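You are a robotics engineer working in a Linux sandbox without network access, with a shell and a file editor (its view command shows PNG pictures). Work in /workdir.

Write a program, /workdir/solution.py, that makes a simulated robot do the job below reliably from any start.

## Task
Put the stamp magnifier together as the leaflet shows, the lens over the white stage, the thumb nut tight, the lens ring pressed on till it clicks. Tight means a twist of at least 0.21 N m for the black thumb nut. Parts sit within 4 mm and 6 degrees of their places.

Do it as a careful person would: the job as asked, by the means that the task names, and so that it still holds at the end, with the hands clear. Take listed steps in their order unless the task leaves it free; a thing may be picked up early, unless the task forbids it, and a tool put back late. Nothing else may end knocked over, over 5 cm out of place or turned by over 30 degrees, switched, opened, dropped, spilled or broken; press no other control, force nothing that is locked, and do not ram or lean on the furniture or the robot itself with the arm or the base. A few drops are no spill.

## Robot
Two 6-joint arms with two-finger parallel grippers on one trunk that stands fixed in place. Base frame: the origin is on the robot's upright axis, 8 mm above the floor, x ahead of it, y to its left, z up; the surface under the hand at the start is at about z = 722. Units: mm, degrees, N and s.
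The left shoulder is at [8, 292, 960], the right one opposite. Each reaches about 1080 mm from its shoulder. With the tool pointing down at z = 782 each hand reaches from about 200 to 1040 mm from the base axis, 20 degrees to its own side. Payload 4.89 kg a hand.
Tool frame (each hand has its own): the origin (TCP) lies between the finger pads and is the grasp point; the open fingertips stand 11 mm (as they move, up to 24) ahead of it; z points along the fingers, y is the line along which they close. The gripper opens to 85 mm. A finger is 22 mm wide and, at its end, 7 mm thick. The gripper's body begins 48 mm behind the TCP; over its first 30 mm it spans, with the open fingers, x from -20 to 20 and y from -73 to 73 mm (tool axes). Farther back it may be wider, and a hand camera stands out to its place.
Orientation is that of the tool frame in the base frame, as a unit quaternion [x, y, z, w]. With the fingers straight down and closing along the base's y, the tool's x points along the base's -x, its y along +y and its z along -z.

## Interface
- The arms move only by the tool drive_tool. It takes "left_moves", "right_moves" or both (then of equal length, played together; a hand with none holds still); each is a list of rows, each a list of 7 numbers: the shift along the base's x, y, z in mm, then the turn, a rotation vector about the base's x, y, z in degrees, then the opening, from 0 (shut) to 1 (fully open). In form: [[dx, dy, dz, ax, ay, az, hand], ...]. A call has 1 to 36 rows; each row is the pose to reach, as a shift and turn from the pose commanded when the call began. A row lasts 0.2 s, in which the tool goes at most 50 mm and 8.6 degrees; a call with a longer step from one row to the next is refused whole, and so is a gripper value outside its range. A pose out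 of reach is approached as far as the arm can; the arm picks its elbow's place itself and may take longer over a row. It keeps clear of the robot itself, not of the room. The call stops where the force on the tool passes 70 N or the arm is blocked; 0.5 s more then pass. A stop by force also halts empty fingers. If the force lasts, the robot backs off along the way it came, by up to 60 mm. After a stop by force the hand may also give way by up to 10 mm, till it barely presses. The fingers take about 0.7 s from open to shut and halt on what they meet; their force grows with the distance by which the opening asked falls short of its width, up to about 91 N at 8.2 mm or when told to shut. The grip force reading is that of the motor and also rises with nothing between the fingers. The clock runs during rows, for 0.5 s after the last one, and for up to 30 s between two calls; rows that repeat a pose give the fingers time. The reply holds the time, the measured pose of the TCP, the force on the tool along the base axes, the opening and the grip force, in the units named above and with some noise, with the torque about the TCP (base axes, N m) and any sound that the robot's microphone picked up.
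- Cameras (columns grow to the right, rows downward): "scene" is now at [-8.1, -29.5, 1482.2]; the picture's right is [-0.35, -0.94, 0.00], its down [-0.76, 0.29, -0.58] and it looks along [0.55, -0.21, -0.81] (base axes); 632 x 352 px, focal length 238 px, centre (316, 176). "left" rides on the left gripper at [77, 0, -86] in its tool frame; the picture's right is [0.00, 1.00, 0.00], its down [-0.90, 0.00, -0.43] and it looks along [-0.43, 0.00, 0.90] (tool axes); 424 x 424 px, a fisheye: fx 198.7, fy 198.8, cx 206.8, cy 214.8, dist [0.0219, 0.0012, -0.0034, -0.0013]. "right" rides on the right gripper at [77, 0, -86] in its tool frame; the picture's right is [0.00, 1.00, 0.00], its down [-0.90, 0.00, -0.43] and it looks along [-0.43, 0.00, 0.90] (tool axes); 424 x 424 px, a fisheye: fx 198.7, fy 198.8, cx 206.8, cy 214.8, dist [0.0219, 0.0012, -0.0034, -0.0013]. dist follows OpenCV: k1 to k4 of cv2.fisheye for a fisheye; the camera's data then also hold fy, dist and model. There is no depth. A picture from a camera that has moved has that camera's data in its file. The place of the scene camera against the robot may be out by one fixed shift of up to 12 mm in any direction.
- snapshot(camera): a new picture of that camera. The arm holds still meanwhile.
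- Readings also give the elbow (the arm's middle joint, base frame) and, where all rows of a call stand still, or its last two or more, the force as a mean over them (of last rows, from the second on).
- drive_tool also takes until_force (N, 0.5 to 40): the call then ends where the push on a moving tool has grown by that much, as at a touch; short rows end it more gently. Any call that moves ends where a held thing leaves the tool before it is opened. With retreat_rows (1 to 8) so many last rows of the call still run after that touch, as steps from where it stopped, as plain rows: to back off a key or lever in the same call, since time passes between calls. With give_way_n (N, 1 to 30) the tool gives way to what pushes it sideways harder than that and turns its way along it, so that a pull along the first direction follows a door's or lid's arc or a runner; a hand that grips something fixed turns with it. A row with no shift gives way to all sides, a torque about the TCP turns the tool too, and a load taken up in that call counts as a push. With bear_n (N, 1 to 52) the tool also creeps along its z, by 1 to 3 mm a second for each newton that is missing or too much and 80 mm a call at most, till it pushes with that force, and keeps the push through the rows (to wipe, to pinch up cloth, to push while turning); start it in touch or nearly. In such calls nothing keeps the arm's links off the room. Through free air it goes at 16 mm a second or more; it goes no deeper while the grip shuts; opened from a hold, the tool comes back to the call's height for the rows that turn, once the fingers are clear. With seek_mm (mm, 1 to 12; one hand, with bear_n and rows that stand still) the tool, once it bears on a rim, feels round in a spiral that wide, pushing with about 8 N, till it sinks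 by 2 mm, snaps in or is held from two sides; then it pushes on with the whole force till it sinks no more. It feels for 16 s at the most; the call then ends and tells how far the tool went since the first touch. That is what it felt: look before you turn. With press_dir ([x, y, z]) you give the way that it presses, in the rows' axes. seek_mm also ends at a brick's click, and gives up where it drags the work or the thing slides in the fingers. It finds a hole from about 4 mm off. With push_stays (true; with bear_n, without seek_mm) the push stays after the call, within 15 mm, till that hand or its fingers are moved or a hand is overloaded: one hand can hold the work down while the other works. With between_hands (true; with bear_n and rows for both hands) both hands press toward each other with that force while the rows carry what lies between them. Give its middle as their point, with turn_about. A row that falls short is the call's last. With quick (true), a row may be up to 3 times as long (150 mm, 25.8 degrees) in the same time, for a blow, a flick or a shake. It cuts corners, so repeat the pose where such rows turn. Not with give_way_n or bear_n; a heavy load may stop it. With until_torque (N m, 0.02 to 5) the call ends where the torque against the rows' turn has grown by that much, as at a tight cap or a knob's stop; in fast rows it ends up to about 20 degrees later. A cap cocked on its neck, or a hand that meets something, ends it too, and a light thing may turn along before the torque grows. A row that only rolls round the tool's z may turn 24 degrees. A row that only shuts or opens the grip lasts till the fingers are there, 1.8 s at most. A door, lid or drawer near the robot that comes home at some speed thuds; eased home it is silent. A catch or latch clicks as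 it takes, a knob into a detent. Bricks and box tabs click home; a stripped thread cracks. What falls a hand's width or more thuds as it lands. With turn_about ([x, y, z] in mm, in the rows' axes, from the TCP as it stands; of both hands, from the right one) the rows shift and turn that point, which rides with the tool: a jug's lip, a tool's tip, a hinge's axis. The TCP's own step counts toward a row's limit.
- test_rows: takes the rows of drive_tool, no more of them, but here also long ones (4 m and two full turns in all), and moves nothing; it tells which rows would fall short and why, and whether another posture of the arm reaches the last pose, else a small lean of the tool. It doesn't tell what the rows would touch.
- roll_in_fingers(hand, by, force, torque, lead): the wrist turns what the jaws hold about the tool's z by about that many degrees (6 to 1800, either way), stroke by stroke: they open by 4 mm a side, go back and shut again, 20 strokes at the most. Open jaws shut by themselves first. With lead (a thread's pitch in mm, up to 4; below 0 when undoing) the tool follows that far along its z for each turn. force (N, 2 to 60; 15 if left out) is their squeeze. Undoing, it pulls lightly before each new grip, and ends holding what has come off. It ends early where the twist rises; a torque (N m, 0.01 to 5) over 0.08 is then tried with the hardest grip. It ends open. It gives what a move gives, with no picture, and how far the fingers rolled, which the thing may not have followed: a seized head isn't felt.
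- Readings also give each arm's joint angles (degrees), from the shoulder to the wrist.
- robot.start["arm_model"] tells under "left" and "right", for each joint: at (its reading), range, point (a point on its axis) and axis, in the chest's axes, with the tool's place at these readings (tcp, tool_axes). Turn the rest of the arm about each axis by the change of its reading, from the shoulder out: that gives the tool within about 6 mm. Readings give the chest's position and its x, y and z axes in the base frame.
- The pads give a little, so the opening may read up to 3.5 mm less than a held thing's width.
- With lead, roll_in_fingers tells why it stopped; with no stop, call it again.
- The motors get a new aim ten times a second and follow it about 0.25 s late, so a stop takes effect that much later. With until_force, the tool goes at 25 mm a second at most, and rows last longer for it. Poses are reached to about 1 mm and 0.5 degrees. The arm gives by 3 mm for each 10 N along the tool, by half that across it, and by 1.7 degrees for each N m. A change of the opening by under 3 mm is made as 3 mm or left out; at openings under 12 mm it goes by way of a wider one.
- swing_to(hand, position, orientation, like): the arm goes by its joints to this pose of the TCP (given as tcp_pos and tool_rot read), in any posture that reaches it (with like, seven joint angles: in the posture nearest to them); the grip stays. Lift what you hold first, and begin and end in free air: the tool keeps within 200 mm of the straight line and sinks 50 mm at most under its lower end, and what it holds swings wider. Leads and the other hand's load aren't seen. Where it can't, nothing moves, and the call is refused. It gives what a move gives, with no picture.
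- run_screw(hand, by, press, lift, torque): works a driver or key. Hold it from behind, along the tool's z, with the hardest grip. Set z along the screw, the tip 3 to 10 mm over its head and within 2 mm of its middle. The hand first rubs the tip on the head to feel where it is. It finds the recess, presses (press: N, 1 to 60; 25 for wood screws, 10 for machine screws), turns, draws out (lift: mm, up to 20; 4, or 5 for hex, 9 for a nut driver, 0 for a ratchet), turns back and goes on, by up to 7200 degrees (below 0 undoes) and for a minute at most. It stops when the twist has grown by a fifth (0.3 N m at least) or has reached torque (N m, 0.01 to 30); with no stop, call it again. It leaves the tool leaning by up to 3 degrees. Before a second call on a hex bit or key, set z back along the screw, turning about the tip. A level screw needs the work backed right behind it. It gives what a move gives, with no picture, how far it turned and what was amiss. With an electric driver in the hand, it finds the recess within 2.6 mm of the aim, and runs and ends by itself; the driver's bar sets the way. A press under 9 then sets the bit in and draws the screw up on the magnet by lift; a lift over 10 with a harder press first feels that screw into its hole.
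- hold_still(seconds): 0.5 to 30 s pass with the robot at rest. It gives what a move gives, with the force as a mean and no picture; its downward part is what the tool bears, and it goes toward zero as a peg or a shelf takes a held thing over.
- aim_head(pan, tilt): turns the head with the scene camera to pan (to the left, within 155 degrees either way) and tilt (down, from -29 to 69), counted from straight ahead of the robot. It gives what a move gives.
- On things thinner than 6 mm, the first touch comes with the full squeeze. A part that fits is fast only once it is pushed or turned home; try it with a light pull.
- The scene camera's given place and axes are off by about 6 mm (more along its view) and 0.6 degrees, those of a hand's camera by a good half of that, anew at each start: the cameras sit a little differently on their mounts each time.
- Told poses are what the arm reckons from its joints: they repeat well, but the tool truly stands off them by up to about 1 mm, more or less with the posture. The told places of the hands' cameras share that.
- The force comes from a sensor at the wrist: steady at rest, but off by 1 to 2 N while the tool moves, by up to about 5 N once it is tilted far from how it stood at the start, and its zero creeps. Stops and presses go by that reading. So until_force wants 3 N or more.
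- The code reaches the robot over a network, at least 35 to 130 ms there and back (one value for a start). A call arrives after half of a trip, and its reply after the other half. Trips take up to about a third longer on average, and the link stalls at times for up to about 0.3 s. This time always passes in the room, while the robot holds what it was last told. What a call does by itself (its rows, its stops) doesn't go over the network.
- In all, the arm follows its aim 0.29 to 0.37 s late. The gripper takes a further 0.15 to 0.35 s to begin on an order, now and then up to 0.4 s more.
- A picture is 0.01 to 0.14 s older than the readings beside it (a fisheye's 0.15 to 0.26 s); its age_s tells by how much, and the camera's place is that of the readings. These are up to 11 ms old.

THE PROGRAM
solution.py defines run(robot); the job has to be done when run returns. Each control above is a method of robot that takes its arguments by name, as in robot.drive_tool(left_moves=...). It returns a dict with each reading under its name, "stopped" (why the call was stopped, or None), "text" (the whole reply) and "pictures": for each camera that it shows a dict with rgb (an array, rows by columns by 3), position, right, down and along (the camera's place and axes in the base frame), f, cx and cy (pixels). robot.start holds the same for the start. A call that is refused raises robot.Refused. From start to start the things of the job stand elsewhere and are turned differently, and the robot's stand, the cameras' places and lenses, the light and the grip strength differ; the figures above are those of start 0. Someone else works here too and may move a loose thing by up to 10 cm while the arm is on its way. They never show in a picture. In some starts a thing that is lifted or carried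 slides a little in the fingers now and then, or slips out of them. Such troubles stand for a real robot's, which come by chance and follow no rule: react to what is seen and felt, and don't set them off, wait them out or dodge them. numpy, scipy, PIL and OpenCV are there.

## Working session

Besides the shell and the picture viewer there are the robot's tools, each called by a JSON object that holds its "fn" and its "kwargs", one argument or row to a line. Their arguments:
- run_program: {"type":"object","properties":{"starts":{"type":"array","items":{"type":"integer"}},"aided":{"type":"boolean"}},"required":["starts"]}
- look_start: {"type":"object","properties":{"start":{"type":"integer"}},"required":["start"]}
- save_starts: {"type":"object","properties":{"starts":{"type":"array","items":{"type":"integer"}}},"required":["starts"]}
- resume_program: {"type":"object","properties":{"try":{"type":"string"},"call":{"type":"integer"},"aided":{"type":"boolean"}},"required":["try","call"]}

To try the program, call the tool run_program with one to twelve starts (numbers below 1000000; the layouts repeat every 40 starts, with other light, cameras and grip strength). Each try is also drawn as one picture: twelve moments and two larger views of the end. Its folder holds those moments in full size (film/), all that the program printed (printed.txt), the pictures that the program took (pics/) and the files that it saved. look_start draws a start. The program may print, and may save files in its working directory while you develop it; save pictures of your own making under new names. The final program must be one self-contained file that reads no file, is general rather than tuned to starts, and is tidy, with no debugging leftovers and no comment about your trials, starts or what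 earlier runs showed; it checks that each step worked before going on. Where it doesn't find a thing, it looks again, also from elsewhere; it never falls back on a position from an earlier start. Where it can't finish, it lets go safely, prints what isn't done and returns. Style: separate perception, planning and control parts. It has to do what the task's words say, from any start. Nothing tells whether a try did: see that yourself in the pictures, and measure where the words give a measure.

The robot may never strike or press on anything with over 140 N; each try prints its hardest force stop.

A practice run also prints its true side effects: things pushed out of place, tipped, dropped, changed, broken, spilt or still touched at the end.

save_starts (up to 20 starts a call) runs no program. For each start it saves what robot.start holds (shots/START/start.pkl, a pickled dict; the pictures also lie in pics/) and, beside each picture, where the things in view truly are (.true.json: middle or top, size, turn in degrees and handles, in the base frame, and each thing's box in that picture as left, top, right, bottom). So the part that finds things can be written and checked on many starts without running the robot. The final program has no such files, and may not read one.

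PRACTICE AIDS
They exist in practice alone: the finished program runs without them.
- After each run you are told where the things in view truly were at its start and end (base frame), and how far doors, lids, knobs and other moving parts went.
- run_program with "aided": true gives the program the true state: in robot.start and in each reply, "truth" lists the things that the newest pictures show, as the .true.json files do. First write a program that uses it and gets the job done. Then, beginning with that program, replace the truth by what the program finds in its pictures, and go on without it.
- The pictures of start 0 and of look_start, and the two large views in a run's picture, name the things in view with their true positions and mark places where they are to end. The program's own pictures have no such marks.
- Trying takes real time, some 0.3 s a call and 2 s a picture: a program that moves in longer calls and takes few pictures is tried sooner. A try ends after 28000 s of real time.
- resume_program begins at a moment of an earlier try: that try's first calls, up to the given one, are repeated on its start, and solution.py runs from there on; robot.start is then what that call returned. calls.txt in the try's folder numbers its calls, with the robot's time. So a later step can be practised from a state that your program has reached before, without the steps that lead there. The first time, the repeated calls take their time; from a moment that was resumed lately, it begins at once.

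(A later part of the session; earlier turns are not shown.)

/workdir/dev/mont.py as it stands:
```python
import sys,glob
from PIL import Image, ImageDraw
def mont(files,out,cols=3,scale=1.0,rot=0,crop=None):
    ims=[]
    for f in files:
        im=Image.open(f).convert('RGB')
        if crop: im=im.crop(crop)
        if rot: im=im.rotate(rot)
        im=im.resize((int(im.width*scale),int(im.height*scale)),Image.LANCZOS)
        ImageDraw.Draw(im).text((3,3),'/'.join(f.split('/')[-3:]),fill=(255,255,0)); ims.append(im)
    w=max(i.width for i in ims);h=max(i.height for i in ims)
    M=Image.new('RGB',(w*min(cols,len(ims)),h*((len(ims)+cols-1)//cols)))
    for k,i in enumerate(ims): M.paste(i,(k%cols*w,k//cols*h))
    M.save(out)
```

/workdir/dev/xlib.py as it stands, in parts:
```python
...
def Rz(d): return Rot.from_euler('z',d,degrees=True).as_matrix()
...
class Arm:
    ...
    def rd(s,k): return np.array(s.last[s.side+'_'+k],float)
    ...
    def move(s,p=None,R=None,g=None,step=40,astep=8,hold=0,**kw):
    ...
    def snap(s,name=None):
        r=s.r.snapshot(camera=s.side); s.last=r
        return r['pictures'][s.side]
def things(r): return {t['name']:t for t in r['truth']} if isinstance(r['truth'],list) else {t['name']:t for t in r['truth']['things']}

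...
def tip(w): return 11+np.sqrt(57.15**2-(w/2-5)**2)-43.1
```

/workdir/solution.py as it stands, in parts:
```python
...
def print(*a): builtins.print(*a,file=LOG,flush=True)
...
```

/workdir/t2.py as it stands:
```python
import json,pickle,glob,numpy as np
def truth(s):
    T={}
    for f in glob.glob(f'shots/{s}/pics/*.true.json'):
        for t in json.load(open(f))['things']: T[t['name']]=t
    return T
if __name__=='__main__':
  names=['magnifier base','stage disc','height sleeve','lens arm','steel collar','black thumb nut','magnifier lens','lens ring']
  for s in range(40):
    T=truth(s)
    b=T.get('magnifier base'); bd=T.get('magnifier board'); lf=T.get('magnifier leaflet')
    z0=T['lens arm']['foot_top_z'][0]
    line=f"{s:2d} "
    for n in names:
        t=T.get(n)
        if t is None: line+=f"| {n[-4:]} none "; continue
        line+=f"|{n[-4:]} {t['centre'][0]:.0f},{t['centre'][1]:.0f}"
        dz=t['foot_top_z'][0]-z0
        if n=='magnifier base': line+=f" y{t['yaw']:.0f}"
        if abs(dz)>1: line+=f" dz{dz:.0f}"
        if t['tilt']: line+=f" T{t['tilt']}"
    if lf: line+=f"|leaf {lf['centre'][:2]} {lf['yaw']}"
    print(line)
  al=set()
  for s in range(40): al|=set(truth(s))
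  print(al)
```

View /workdir/pics/a.png

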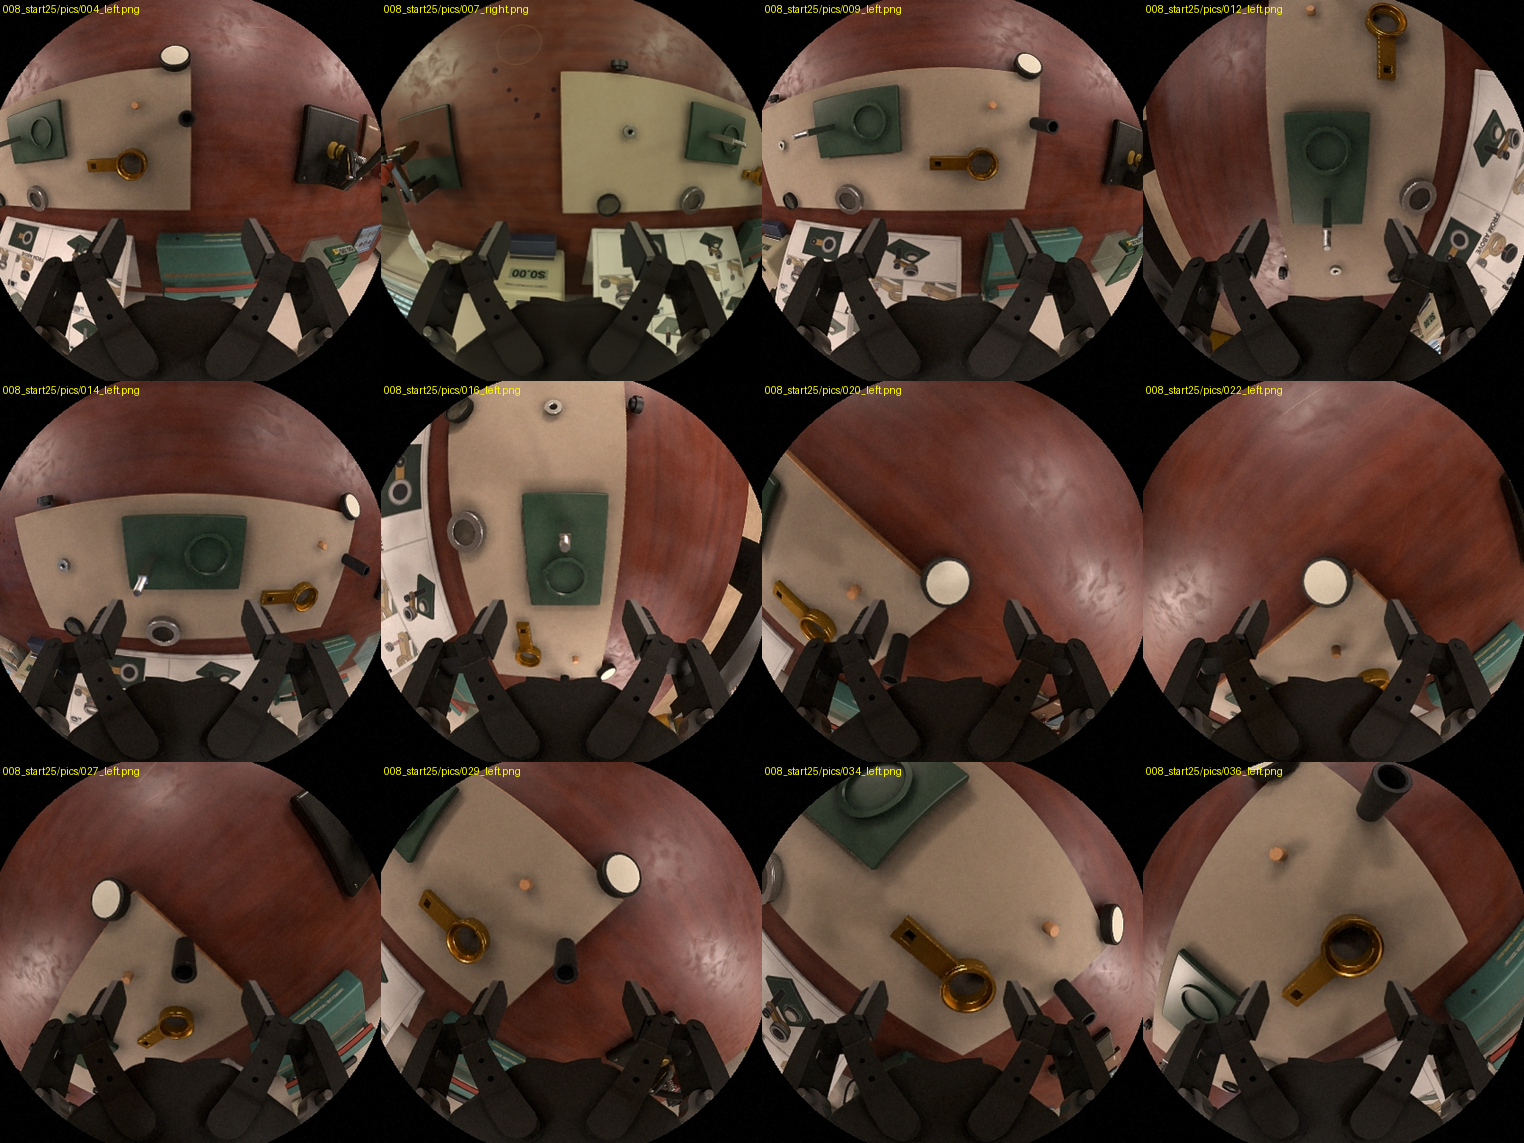

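View /workdir/pics/b.png

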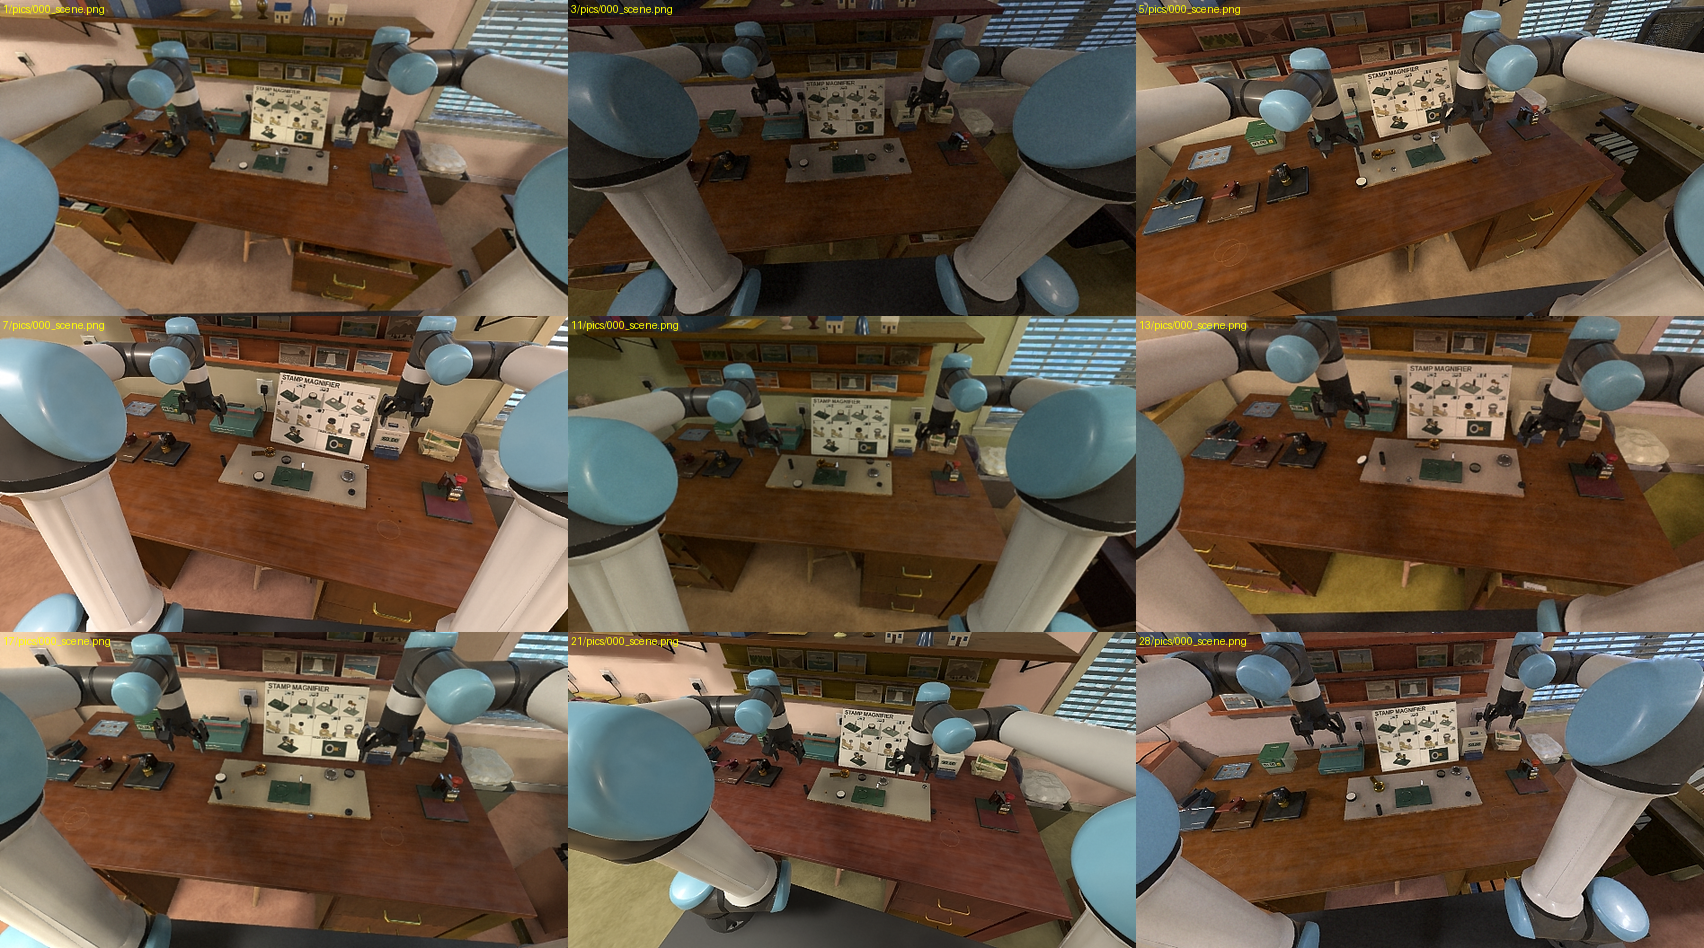

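```bash
cd /workdir && tail -22 runs/009_start2/calls.txt | cut -c1-200; for s in 2 26 31 32; do echo == $s; grep -A14 "===== {'name': 'lens ring" runs/009_start$s/log.txt | cut -c1-260; done
```

```text
122 343.3 s drive_tool
123 343.4 s snapshot
124 344.2 s drive_tool
125 345.9 s drive_tool
126 347.0 s drive_tool
127 347.1 s snapshot
128 348.2 s drive_tool
129 349.4 s drive_tool
130 351.5 s drive_tool
131 353.0 s drive_tool
132 354.3 s drive_tool
133 356.0 s drive_tool
134 356.8 s drive_tool
135 358.3 s drive_tool
136 358.4 s snapshot
137 361.3 s drive_tool
138 361.3 s snapshot
139 363.8 s drive_tool
140 366.7 s drive_tool
141 368.1 s drive_tool
142 368.2 s snapshot
143 369.3 s drive_tool
== 2
===== {'name': 'lens ring', 'centre': [759.0, -161.0, 754.0], 'size': [58.0, 58.0, 17.0], 'yaw': 90.0, 'tilt': 0, 'foot_top_z': [746.0, 762.0]}
grip [ 0.   -0.2  -0.43] F [ 0.8 -0.3 -0.7] T [0.03 0.12 0.  ] 58.0 36.5 351.5
lift [ 0.2  -0.1  14.57] F [ 0.7 -0.1 -1.6] T [ 0.01  0.11 -0.04] 58.0 36.1 353.0
above [-0.28  0.24 19.23] F [ 1.1  0.1 -1. ] T [-0.02  0.16  0.  ] 58.0 36.5 358.3
   >> right ["stopped in row 10 (right hand): the force on the tool changed by as much as was asked; the commanded pose now lies on the row's line, as far along as the tool got"]
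down [-0.18  0.14  0.23] F [ 0.   0.1 -0.6] T [-0.07  0.05 -0.01] 58.0 35.9 361.3
press [ 1.02  0.24 -7.77] F [-4.8 -2.3 44. ] T [-1.18  0.52 -0.14] 58.0 36.3 363.8
open [ 1.92  0.04 -6.97] F [ 0.2 -0.2 -1.1] T [0.02 0.04 0.  ] 70.0 0.0 366.7
{'name': 'lens ring', 'centre': [652.0, -41.0, 840.0], 'size': [58.0, 58.0, 17.0], 'yaw': 80.0, 'tilt': 1, 'foot_top_z': [831.0, 849.0]} [ 0.53 32.04 95.38]
== 26
===== {'name': 'lens ring', 'centre': [687.0, -154.0, 752.0], 'size': [57.0, 57.0, 17.0], 'yaw': 35.0, 'tilt': 0, 'foot_top_z': [744.0, 760.0]}
grip [-0.2  -0.6  -0.19] F [0.7 0.3 0.8] T [-0.06  0.09  0.01] 56.4 26.4 182.6
lift [-0.3  -0.6  15.11] F [0.5 0.2 0.3] T [-0.04  0.06 -0.01] 56.4 26.5 184.1
above [-0.11  0.24 19.66] F [0.9 0.4 1.2] T [-0.06  0.15  0.03] 56.4 26.3 190.3
down [ 0.09  0.54 -1.04] F [-0.2  1.9  4.9] T [-0.12 -0.02  0.03] 56.4 26.4 193.0
press [  0.19   2.54 -10.84] F [-7.3  1.9 43.4] T [-1.16  0.27 -0.01] 57.1 26.6 195.6
open [ 0.09  2.14 -5.94] F [ 0.2 -0.1  1.1] T [0.01 0.05 0.02] 69.6 0.1 198.6
{'name': 'lens ring', 'centre': [564.0, 116.0, 836.0], 'size': [57.0, 57.0, 17.0], 'yaw': 36.0, 'tilt': 3, 'foot_top_z': [826.0, 846.0]} [ 0.12 32.86 94.44]
== 31
===== {'name': 'lens ring', 'centre': [745.0, -26.0, 743.0], 'size': [59.0, 59.0, 17.0], 'yaw': -74.0, 'tilt': 0, 'foot_top_z': [735.0, 752.0]}
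grip [-0.4   0.1  -0.38] F [ 0.2 -0.1  0.3] T [0.   0.01 0.  ] 58.5 65.8 387.1
lift [-0.3   0.1  15.22] F [-0.1 -0.1 -0.7] T [0.01 0.   0.03] 58.5 65.9 388.6
above [ 0.01  0.45 19.8 ] F [-0.3  0.4 -0.6] T [-0.04 -0.05  0.  ] 58.5 65.7 394.9
   >> right ["stopped in row 10 (right hand): the force on the tool changed by as much as was asked; the commanded pose now lies on the row's line, as far along as the tool got"]
down [0.01 0.25 0.  ] F [ 0.5 -0.2  1. ] T [-0.02  0.08  0.01] 58.5 65.7 397.9
   >> right ['heard: snap']
press [ 0.81  0.25 -6.8 ] F [-5.2 -7.8 42.2] T [-0.73  0.04  0.05] 58.0 63.4 400.5
open [ 1.41  0.05 -6.  ] F [ 0.1  0.6 -0.1] T [-0.11  0.02  0.  ] 70.7 0.0 402.9
{'name': 'lens ring', 'centre': [571.0, 223.0, 829.0], 'size': [59.0, 59.0, 17.0], 'yaw': -64.0, 'tilt': 1, 'foot_top_z': [820.0, 838.0]} [ 2.33 32.41 94.3 ]
== 32
===== {'name': 'lens ring', 'centre': [644.0, -260.0, 747.0], 'size': [55.0, 55.0, 16.0], 'yaw': -132.0, 'tilt': 0, 'foot_top_z': [740.0, 755.0]}
grip [-0.4  -0.3   0.09] F [-0.2  0.   0.6] T [ 0.01 -0.03  0.  ] 54.4 58.8 398.2
lift [-0.5  -0.4  14.49] F [-0.1 -0.3 -0.4] T [ 0.05 -0.02 -0.02] 54.4 58.6 399.7
above [-0.36  0.2  18.34] F [ 0.  -0.4  0.4] T [0.06 0.01 0.  ] 54.4 58.6 405.7
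down [-0.26  0.2  -2.86] F [-0.1 -0.3  0.2] T [ 0.05 -0.02  0.01] 54.4 58.8 408.4
press [  0.24   0.9  -52.16] F [-0.8  4.7  6.8] T [-0.59  0.   -0.07] 54.4 59.3 411.0
open [  0.24   1.2  -52.76] F [-0.2  1.5 -0.4] T [ 0.05 -0.03  0.01] 67.2 0.1 413.0
None None
```

```bash
cd /workdir && cat > dev/x6.py <<'E'
np.set_printoptions(precision=2,suppress=True)
def run(robot):
    a=Arm(robot,'right'); ref=a.p.copy()
    def st(tag): print(tag,a.rd('tcp_pos')-ref,'F',a.rd('force'),'T',a.rd('wrist_torque'),a.rd('opening'),a.rd('grip_force'),a.last['time'])
    st('begin')
    a.move(g=70/85,hold=1); a.move(a.p+[0,0,45],step=15); a.snap(); print(things(a.last).get('lens ring'))
    a.move(R=Rz(-90)@a.R,g=40/85,astep=20)
    z=ref[2]-tip(58)-4+16.7+tip(40)
    ref=np.array([ref[0],ref[1],z])
    a.move(ref+[0,0,6],step=15,hold=1); a.move(ref-[0,0,4],step=2,until_force=5); st('touch')
    for f in (15,25,32,38,45,52):
        r=a.move(hold=6,bear_n=f,push_stays=True); st(f)
        if 'heard' in r['text']: break
    a.move(ref+[0,0,40],step=10); a.snap(); print(things(a.last).get('lens ring'),things(a.last).get('lens arm'))
E
cat dev/xlib.py dev/x6.py > solution.py
```

```text
(no output)
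```

{"fn": "resume_program", "kwargs": {
  "try": "009_start2",
  "call": 138,
  "aided": true
}}

```text
start 2: the program ran to its end; ended at 383 s after 13 calls; force stops 0; side effects: none; picture: runs/010_start2/film.png
truly, at the start (base frame, mm): stage disc middle [821.0, 137.0, 753.0], turned -177.0 degrees; height sleeve middle [620.0, 199.0, 775.0], turned -25.0 degrees; lens arm middle [772.0, -1.0, 756.0], turned -124.0 degrees; steel collar middle [609.0, -226.0, 750.0], turned 165.0 degrees; magnifier lens middle [724.0, -292.0, 753.0], turned -170.0 degrees; black thumb nut middle [579.0, -327.0, 753.0], turned -141.0 degrees; lens ring middle [759.0, -161.0, 754.0], turned 90.0 degrees; postage printer print key middle [873.0, -483.0, 862.0], slid to -0.0 (shut 0.0, open 3.0); postage printer middle [885.0, -486.0, 794.0], turned -100.0 degrees; picture postcard middle [1053.0, -383.0, 1041.0], turned -100.0 degrees; library seal press lever middle [754.0, 492.0, 865.0], turned to -0.0 degrees (shut 0.0, open 26.0); numbering press knob middle [574.0, -644.0, 807.0], turned to -0.0 degrees (shut 0.0, open 18.0); picture postcard middle [1037.0, -472.0, 1176.0], turned -100.0 degrees; magnifier base middle [646.0, -72.0, 800.0], turned -100.0 degrees; picture postcard middle [1066.0, -304.0, 1176.0], turned -100.0 degrees; magnifier board middle [689.0, -80.0, 746.0], turned -100.0 degrees
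truly, at the end (base frame, mm): stage disc middle [651.0, -41.0, 767.0], turned 83.0 degrees; height sleeve middle [639.0, -111.0, 789.0], turned -36.0 degrees; lens arm middle [646.0, -70.0, 828.0], turned -100.0 degrees; steel collar middle [638.0, -111.0, 835.0], turned 155.0 degrees; magnifier lens middle [651.0, -41.0, 838.0], turned -179.0 degrees; black thumb nut middle [639.0, -111.0, 847.0], turned -133.0 degrees; lens ring middle [651.0, -41.0, 839.0], turned 80.0 degrees; magnifier base middle [646.0, -72.0, 800.0], turned -100.0 degrees; magnifier board middle [690.0, -80.0, 746.0], turned -100.0 degrees; library seal press lever middle [754.0, 492.0, 865.0], turned to -0.0 degrees (shut 0.0, open 26.0); library seal press seal die middle [781.0, 488.0, 791.0], slid to -0.0 (shut 0.0, open 16.0); library seal press middle [781.0, 488.0, 782.0], turned -100.0 degrees; magnifier leaflet middle [963.0, -143.0, 865.0], turned -100.0 degrees; sleeve heat sealer bar middle [1020.0, 212.0, 828.0], turned to -0.0 degrees (shut 0.0, open 24.0); sleeve heat sealer middle [1009.0, 213.0, 770.0], turned -100.0 degrees
truly, parts that move: postage printer print key slides from 0 (shut) to 3 (open) mm: -0 at the start, -0 to -0 on the way, -0 at the end; library seal press lever turns from 0 (shut) to 26 (open) degrees: -0 at the start, -0 to -0 on the way, -0 at the end; numbering press knob turns from 0 (shut) to 18 (open) degrees: -0 at the start, -0 to -0 on the way, -0 at the end; library seal press seal die slides from 0 (shut) to 16 (open) mm: -0 at the start, -0 to -0 on the way, -0 at the end; sleeve heat sealer bar turns from 0 (shut) to 24 (open) degrees: -0 at the start, -0 to -0 on the way, -0 at the end; desk right top drawer slides from 0 (shut) to 360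 (open) mm: 0 at the start, 0 to 0 on the way, 0 at the end; coin counting bank zero key slides from 0 (shut) to 3 (open) mm: -0 at the start, -0 to -0 on the way, -0 at the end
begin [0. 0. 0.] F [ 0.2 -0.1 -0.7] T [-0.03  0.06 -0.01] 58.0 36.4 361.3
{'name': 'lens ring', 'centre': [651.0, -41.0, 840.0], 'size': [58.0, 58.0, 17.0], 'yaw': 80.0, 'tilt': 1, 'foot_top_z': [831.0, 849.0]}
   >> right ["stopped in row 5 (right hand): the force on the tool changed by as much as was asked; the commanded pose now lies on the row's line, as far along as the tool got"]
touch [ 0.    0.3  -0.88] F [ 0.9 -0.1  0.3] T [-0.01  0.11  0.02] 40.0 0.0 368.9
15 [ 0.6   0.5  -1.38] F [-0.5 -0.9 13.4] T [-0.18  0.09 -0.01] 38.4 1.9 371.6
25 [ 0.9   0.6  -1.78] F [-2.2 -2.4 25.8] T [-0.22  0.27  0.  ] 39.6 5.9 373.7
32 [ 1.5   0.7  -2.68] F [-3.7 -2.8 29.4] T [-0.18  0.3   0.02] 42.8 7.2 376.6
38 [ 1.4   0.7  -2.88] F [-4.1 -3.6 37.1] T [-0.17  0.42 -0.02] 43.2 11.0 379.4
   >> right ['heard: snap']
45 [ 0.7   0.7  -4.78] F [-6.7 -4.8 44.8] T [-0.22  0.39  0.  ] 45.2 14.7 381.5
   >> right ['stopped in row 5 (right hand): the held thing left the tool; the commanded pose is now the measured one']
{'name': 'lens ring', 'centre': [651.0, -41.0, 839.0], 'size': [58.0, 58.0, 17.0], 'yaw': 80.0, 'tilt': 1, 'foot_top_z': [830.0, 848.0]} {'name': 'lens arm', 'centre': [646.0, -70.0, 828.0], 'size': [109.0, 51.0, 20.0], 'yaw': -100.0, 'tilt': 1, 'foot_top_z': [817.0, 838.0]}
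```

```bash
cd /workdir
python -c "
import pickle,numpy as np
P=pickle.load(open('dev/g2.pkl','rb'))
print({k:round(float(v)*620/600,2) for k,v in P.items() if k[0].isalpha()})
S=pickle.load(open('shots/11/start.pkl','rb'))
print([k for k in S]); print(S['arm_model']['left']); print({k:v for k,v in S['pictures']['scene'].items() if k!='rgb'})
from t2 import truth
import collections
H=collections.defaultdict(list)
for s in range(40):
    T=truth(s); b=T.get('magnifier base')
    if not b: continue
    a=np.radians(b['yaw']+90); R=np.array([[np.cos(a),np.sin(a)],[-np.sin(a),np.cos(a)]])
    for n,t in T.items():
        H[n].append([*(R@(np.array(t['centre'][:2])-b['centre'][:2])),t['foot_top_z'][1]-b['foot_top_z'][0],*t['size'][:2]])
for n,h in H.items():
    h=np.array(h); print(n,len(h),h.min(0).round(),h.max(0).round())
print(set(str(np.round(pickle.load(open(f'shots/{s}/start.pkl','rb'))['chest position'])) for s in range(40)))
"
```

```text
{'hx': 53.32, 'hy': 81.99, 'tx': 53.83, 'ty': 81.67, 'zb': 4.78, 'zt': 12.8, 'sy': 31.55, 'sx': 0.05, 'ri': 25.7, 'ro': 25.7, 'zs': 19.45, 'py': -40.22, 'px': 0.25, 'ph': 4.96, 'zp': 84.91, 'rs': 3.77, 'ztop': 111.54, 'bx': 124.91, 'by': 310.15}
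['stopped', 'text', 'time', 'left_tcp_pos', 'left_tool_rot', 'left_force', 'left_wrist_torque', 'left_opening', 'left_grip_force', 'left_joint angles', 'left_elbow', 'right_tcp_pos', 'right_tool_rot', 'right_force', 'right_wrist_torque', 'right_opening', 'right_grip_force', 'right_joint angles', 'right_elbow', 'chest position', 'chest axes', 'head pan, tilt', 'pictures', 'arm_model']
{'at': [3.34, 24.15, 0.0, 80.15, 104.34, 90.03, 3.44], 'range': [[-170.0, 170.0], [-95.0, 112.0], [0.0, 0.0], [2.0, 164.0], [-66.0, 273.0], [-170.0, 170.0], [-175.0, 175.0]], 'point': [[60.0, 420.0, 0.0], [52.0, 282.2, 0.0], [52.0, 282.2, 0.0], [233.2, 402.9, 387.8], [612.4, 380.7, 290.9], [605.0, 253.9, 290.9], [704.9, 248.1, 191.0]], 'axis': [[0.0, 0.0, -1.0], [0.0583, 0.9983, 0.0], [0.0, 0.0, 0.0], [0.0583, 0.9983, 0.0], [-0.0583, -0.9983, 0.0], [0.9983, -0.0583, 0.0006], [-0.0007, -0.0006, 1.0]], 'slides': [False, False, False, False, False, False, False], 'tcp': [705.0, 248.2, 49.0], 'tool_axes': [[-1.0, -0.0016, -0.0007], [-0.0016, 1.0, 0.0006], [0.0007, 0.0006, -1.0]]}
{'position': array([  10.1,   -8.4, 1500.7]), 'right': array([-0.0866, -0.9962,  0.    ]), 'down': array([-0.6716,  0.0584, -0.7386]), 'along': array([ 0.7358, -0.064 , -0.6741]), 'f': 255.8, 'cx': 316.0, 'cy': 176.0, 'age_s': 0.021}Traceback (most recent call last):
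  File "<string>", line 15, in <module>
    H[n].append([*(R@(np.array(t['centre'][:2])-b['centre'][:2])),t['foot_top_z'][1]-b['foot_top_z'][0],*t['size'][:2]])
                                                                  ~^^^^^^^^^^^^^^
KeyError: 'foot_top_z'
```

```bash
cd /workdir && python -c "
import pickle,numpy as np
from t2 import truth
import collections
H=collections.defaultdict(list)
for s in range(40):
    T=truth(s); b=T.get('magnifier base')
    if not b: continue
    a=np.radians(b['yaw']+90); R=np.array([[np.cos(a),np.sin(a)],[-np.sin(a),np.cos(a)]])
    for n,t in T.items():
        if 'foot_top_z' in t: H[n].append([*(R@(np.array(t['centre'][:2])-b['centre'][:2])),t['foot_top_z'][1]-b['foot_top_z'][0],*t['size'][:2],(t['yaw']-b['yaw']+180)%360-180])
for n,h in H.items():
    h=np.array(h); print(n,len(h),h.min(0).round().astype(int),h.max(0).round().astype(int))
print(set(str(np.round(pickle.load(open(f'shots/{s}/start.pkl','rb'))['chest position'])) for s in range(40)))
import sys; sys.path.insert(0,'dev')
from mont import mont
import glob
fs=sorted(glob.glob('runs/008_start34/pics/*.png'))
gs=sorted(glob.glob('runs/009_start2/pics/*.png'))
mont([fs[3],fs[4],fs[11],fs[12],gs[4],gs[8],gs[12],gs[16],gs[20],gs[-7],gs[-3],gs[-1]],'pics/a.png',4,0.95)
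"
```

```text
stage disc 37 [-103 -155    1   44   44 -179] [140 317  21  48  48 176]
height sleeve 37 [-133  127    9   20   20 -178] [189 355  60  22  22 176]
lens arm 37 [  45   36   18  103   48 -177] [143 205  20 111  52 166]
steel collar 37 [-100 -325   -5   20   20 -168] [134 167   9  22  22 178]
magnifier lens 37 [  29 -244   13   41   41 -180] [145 169  14  44  44 177]
black thumb nut 37 [-120 -328    1   26   26 -179] [   2 -199   20   28   28  179]
lens ring 37 [  27 -249   15   55   55 -170] [136  59  17  59  59 174]
picture postcard 12 [ 451 -327  338  140   90    0] [458 425 474 140  90   0]
magnifier board 35 [ 41  -1  13 574 231   0] [ 45   1  14 618 249   0]
magnifier leaflet 13 [285 -63 251 420 193  -6] [316   3 253 420 193   3]
magnifier base 37 [  0   0 102 152 100   0] [  0   0 111 164 108   0]
postage printer 14 [ 303 -367  111  132  175    0] [ 311 -363  112  132  175    0]
numbering press 9 [  27 -576   72  152  165    0] [  33 -574   73  152  165    0]
library seal press 22 [ 30 575  86 152 150   0] [ 39 576  87 152 150   0]
sleeve heat sealer 10 [304 342  62 220 175   0] [310 347  63 220 175   0]
sleeve heat sealer plug 2 [463 243 136  36  40   0] [465 245 136  36  40   0]
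{'[  0.  -0. 960.]', '[  0.   0. 960.]', '[ -0.   0. 960.]', '[ -0.  -0. 960.]'}
```

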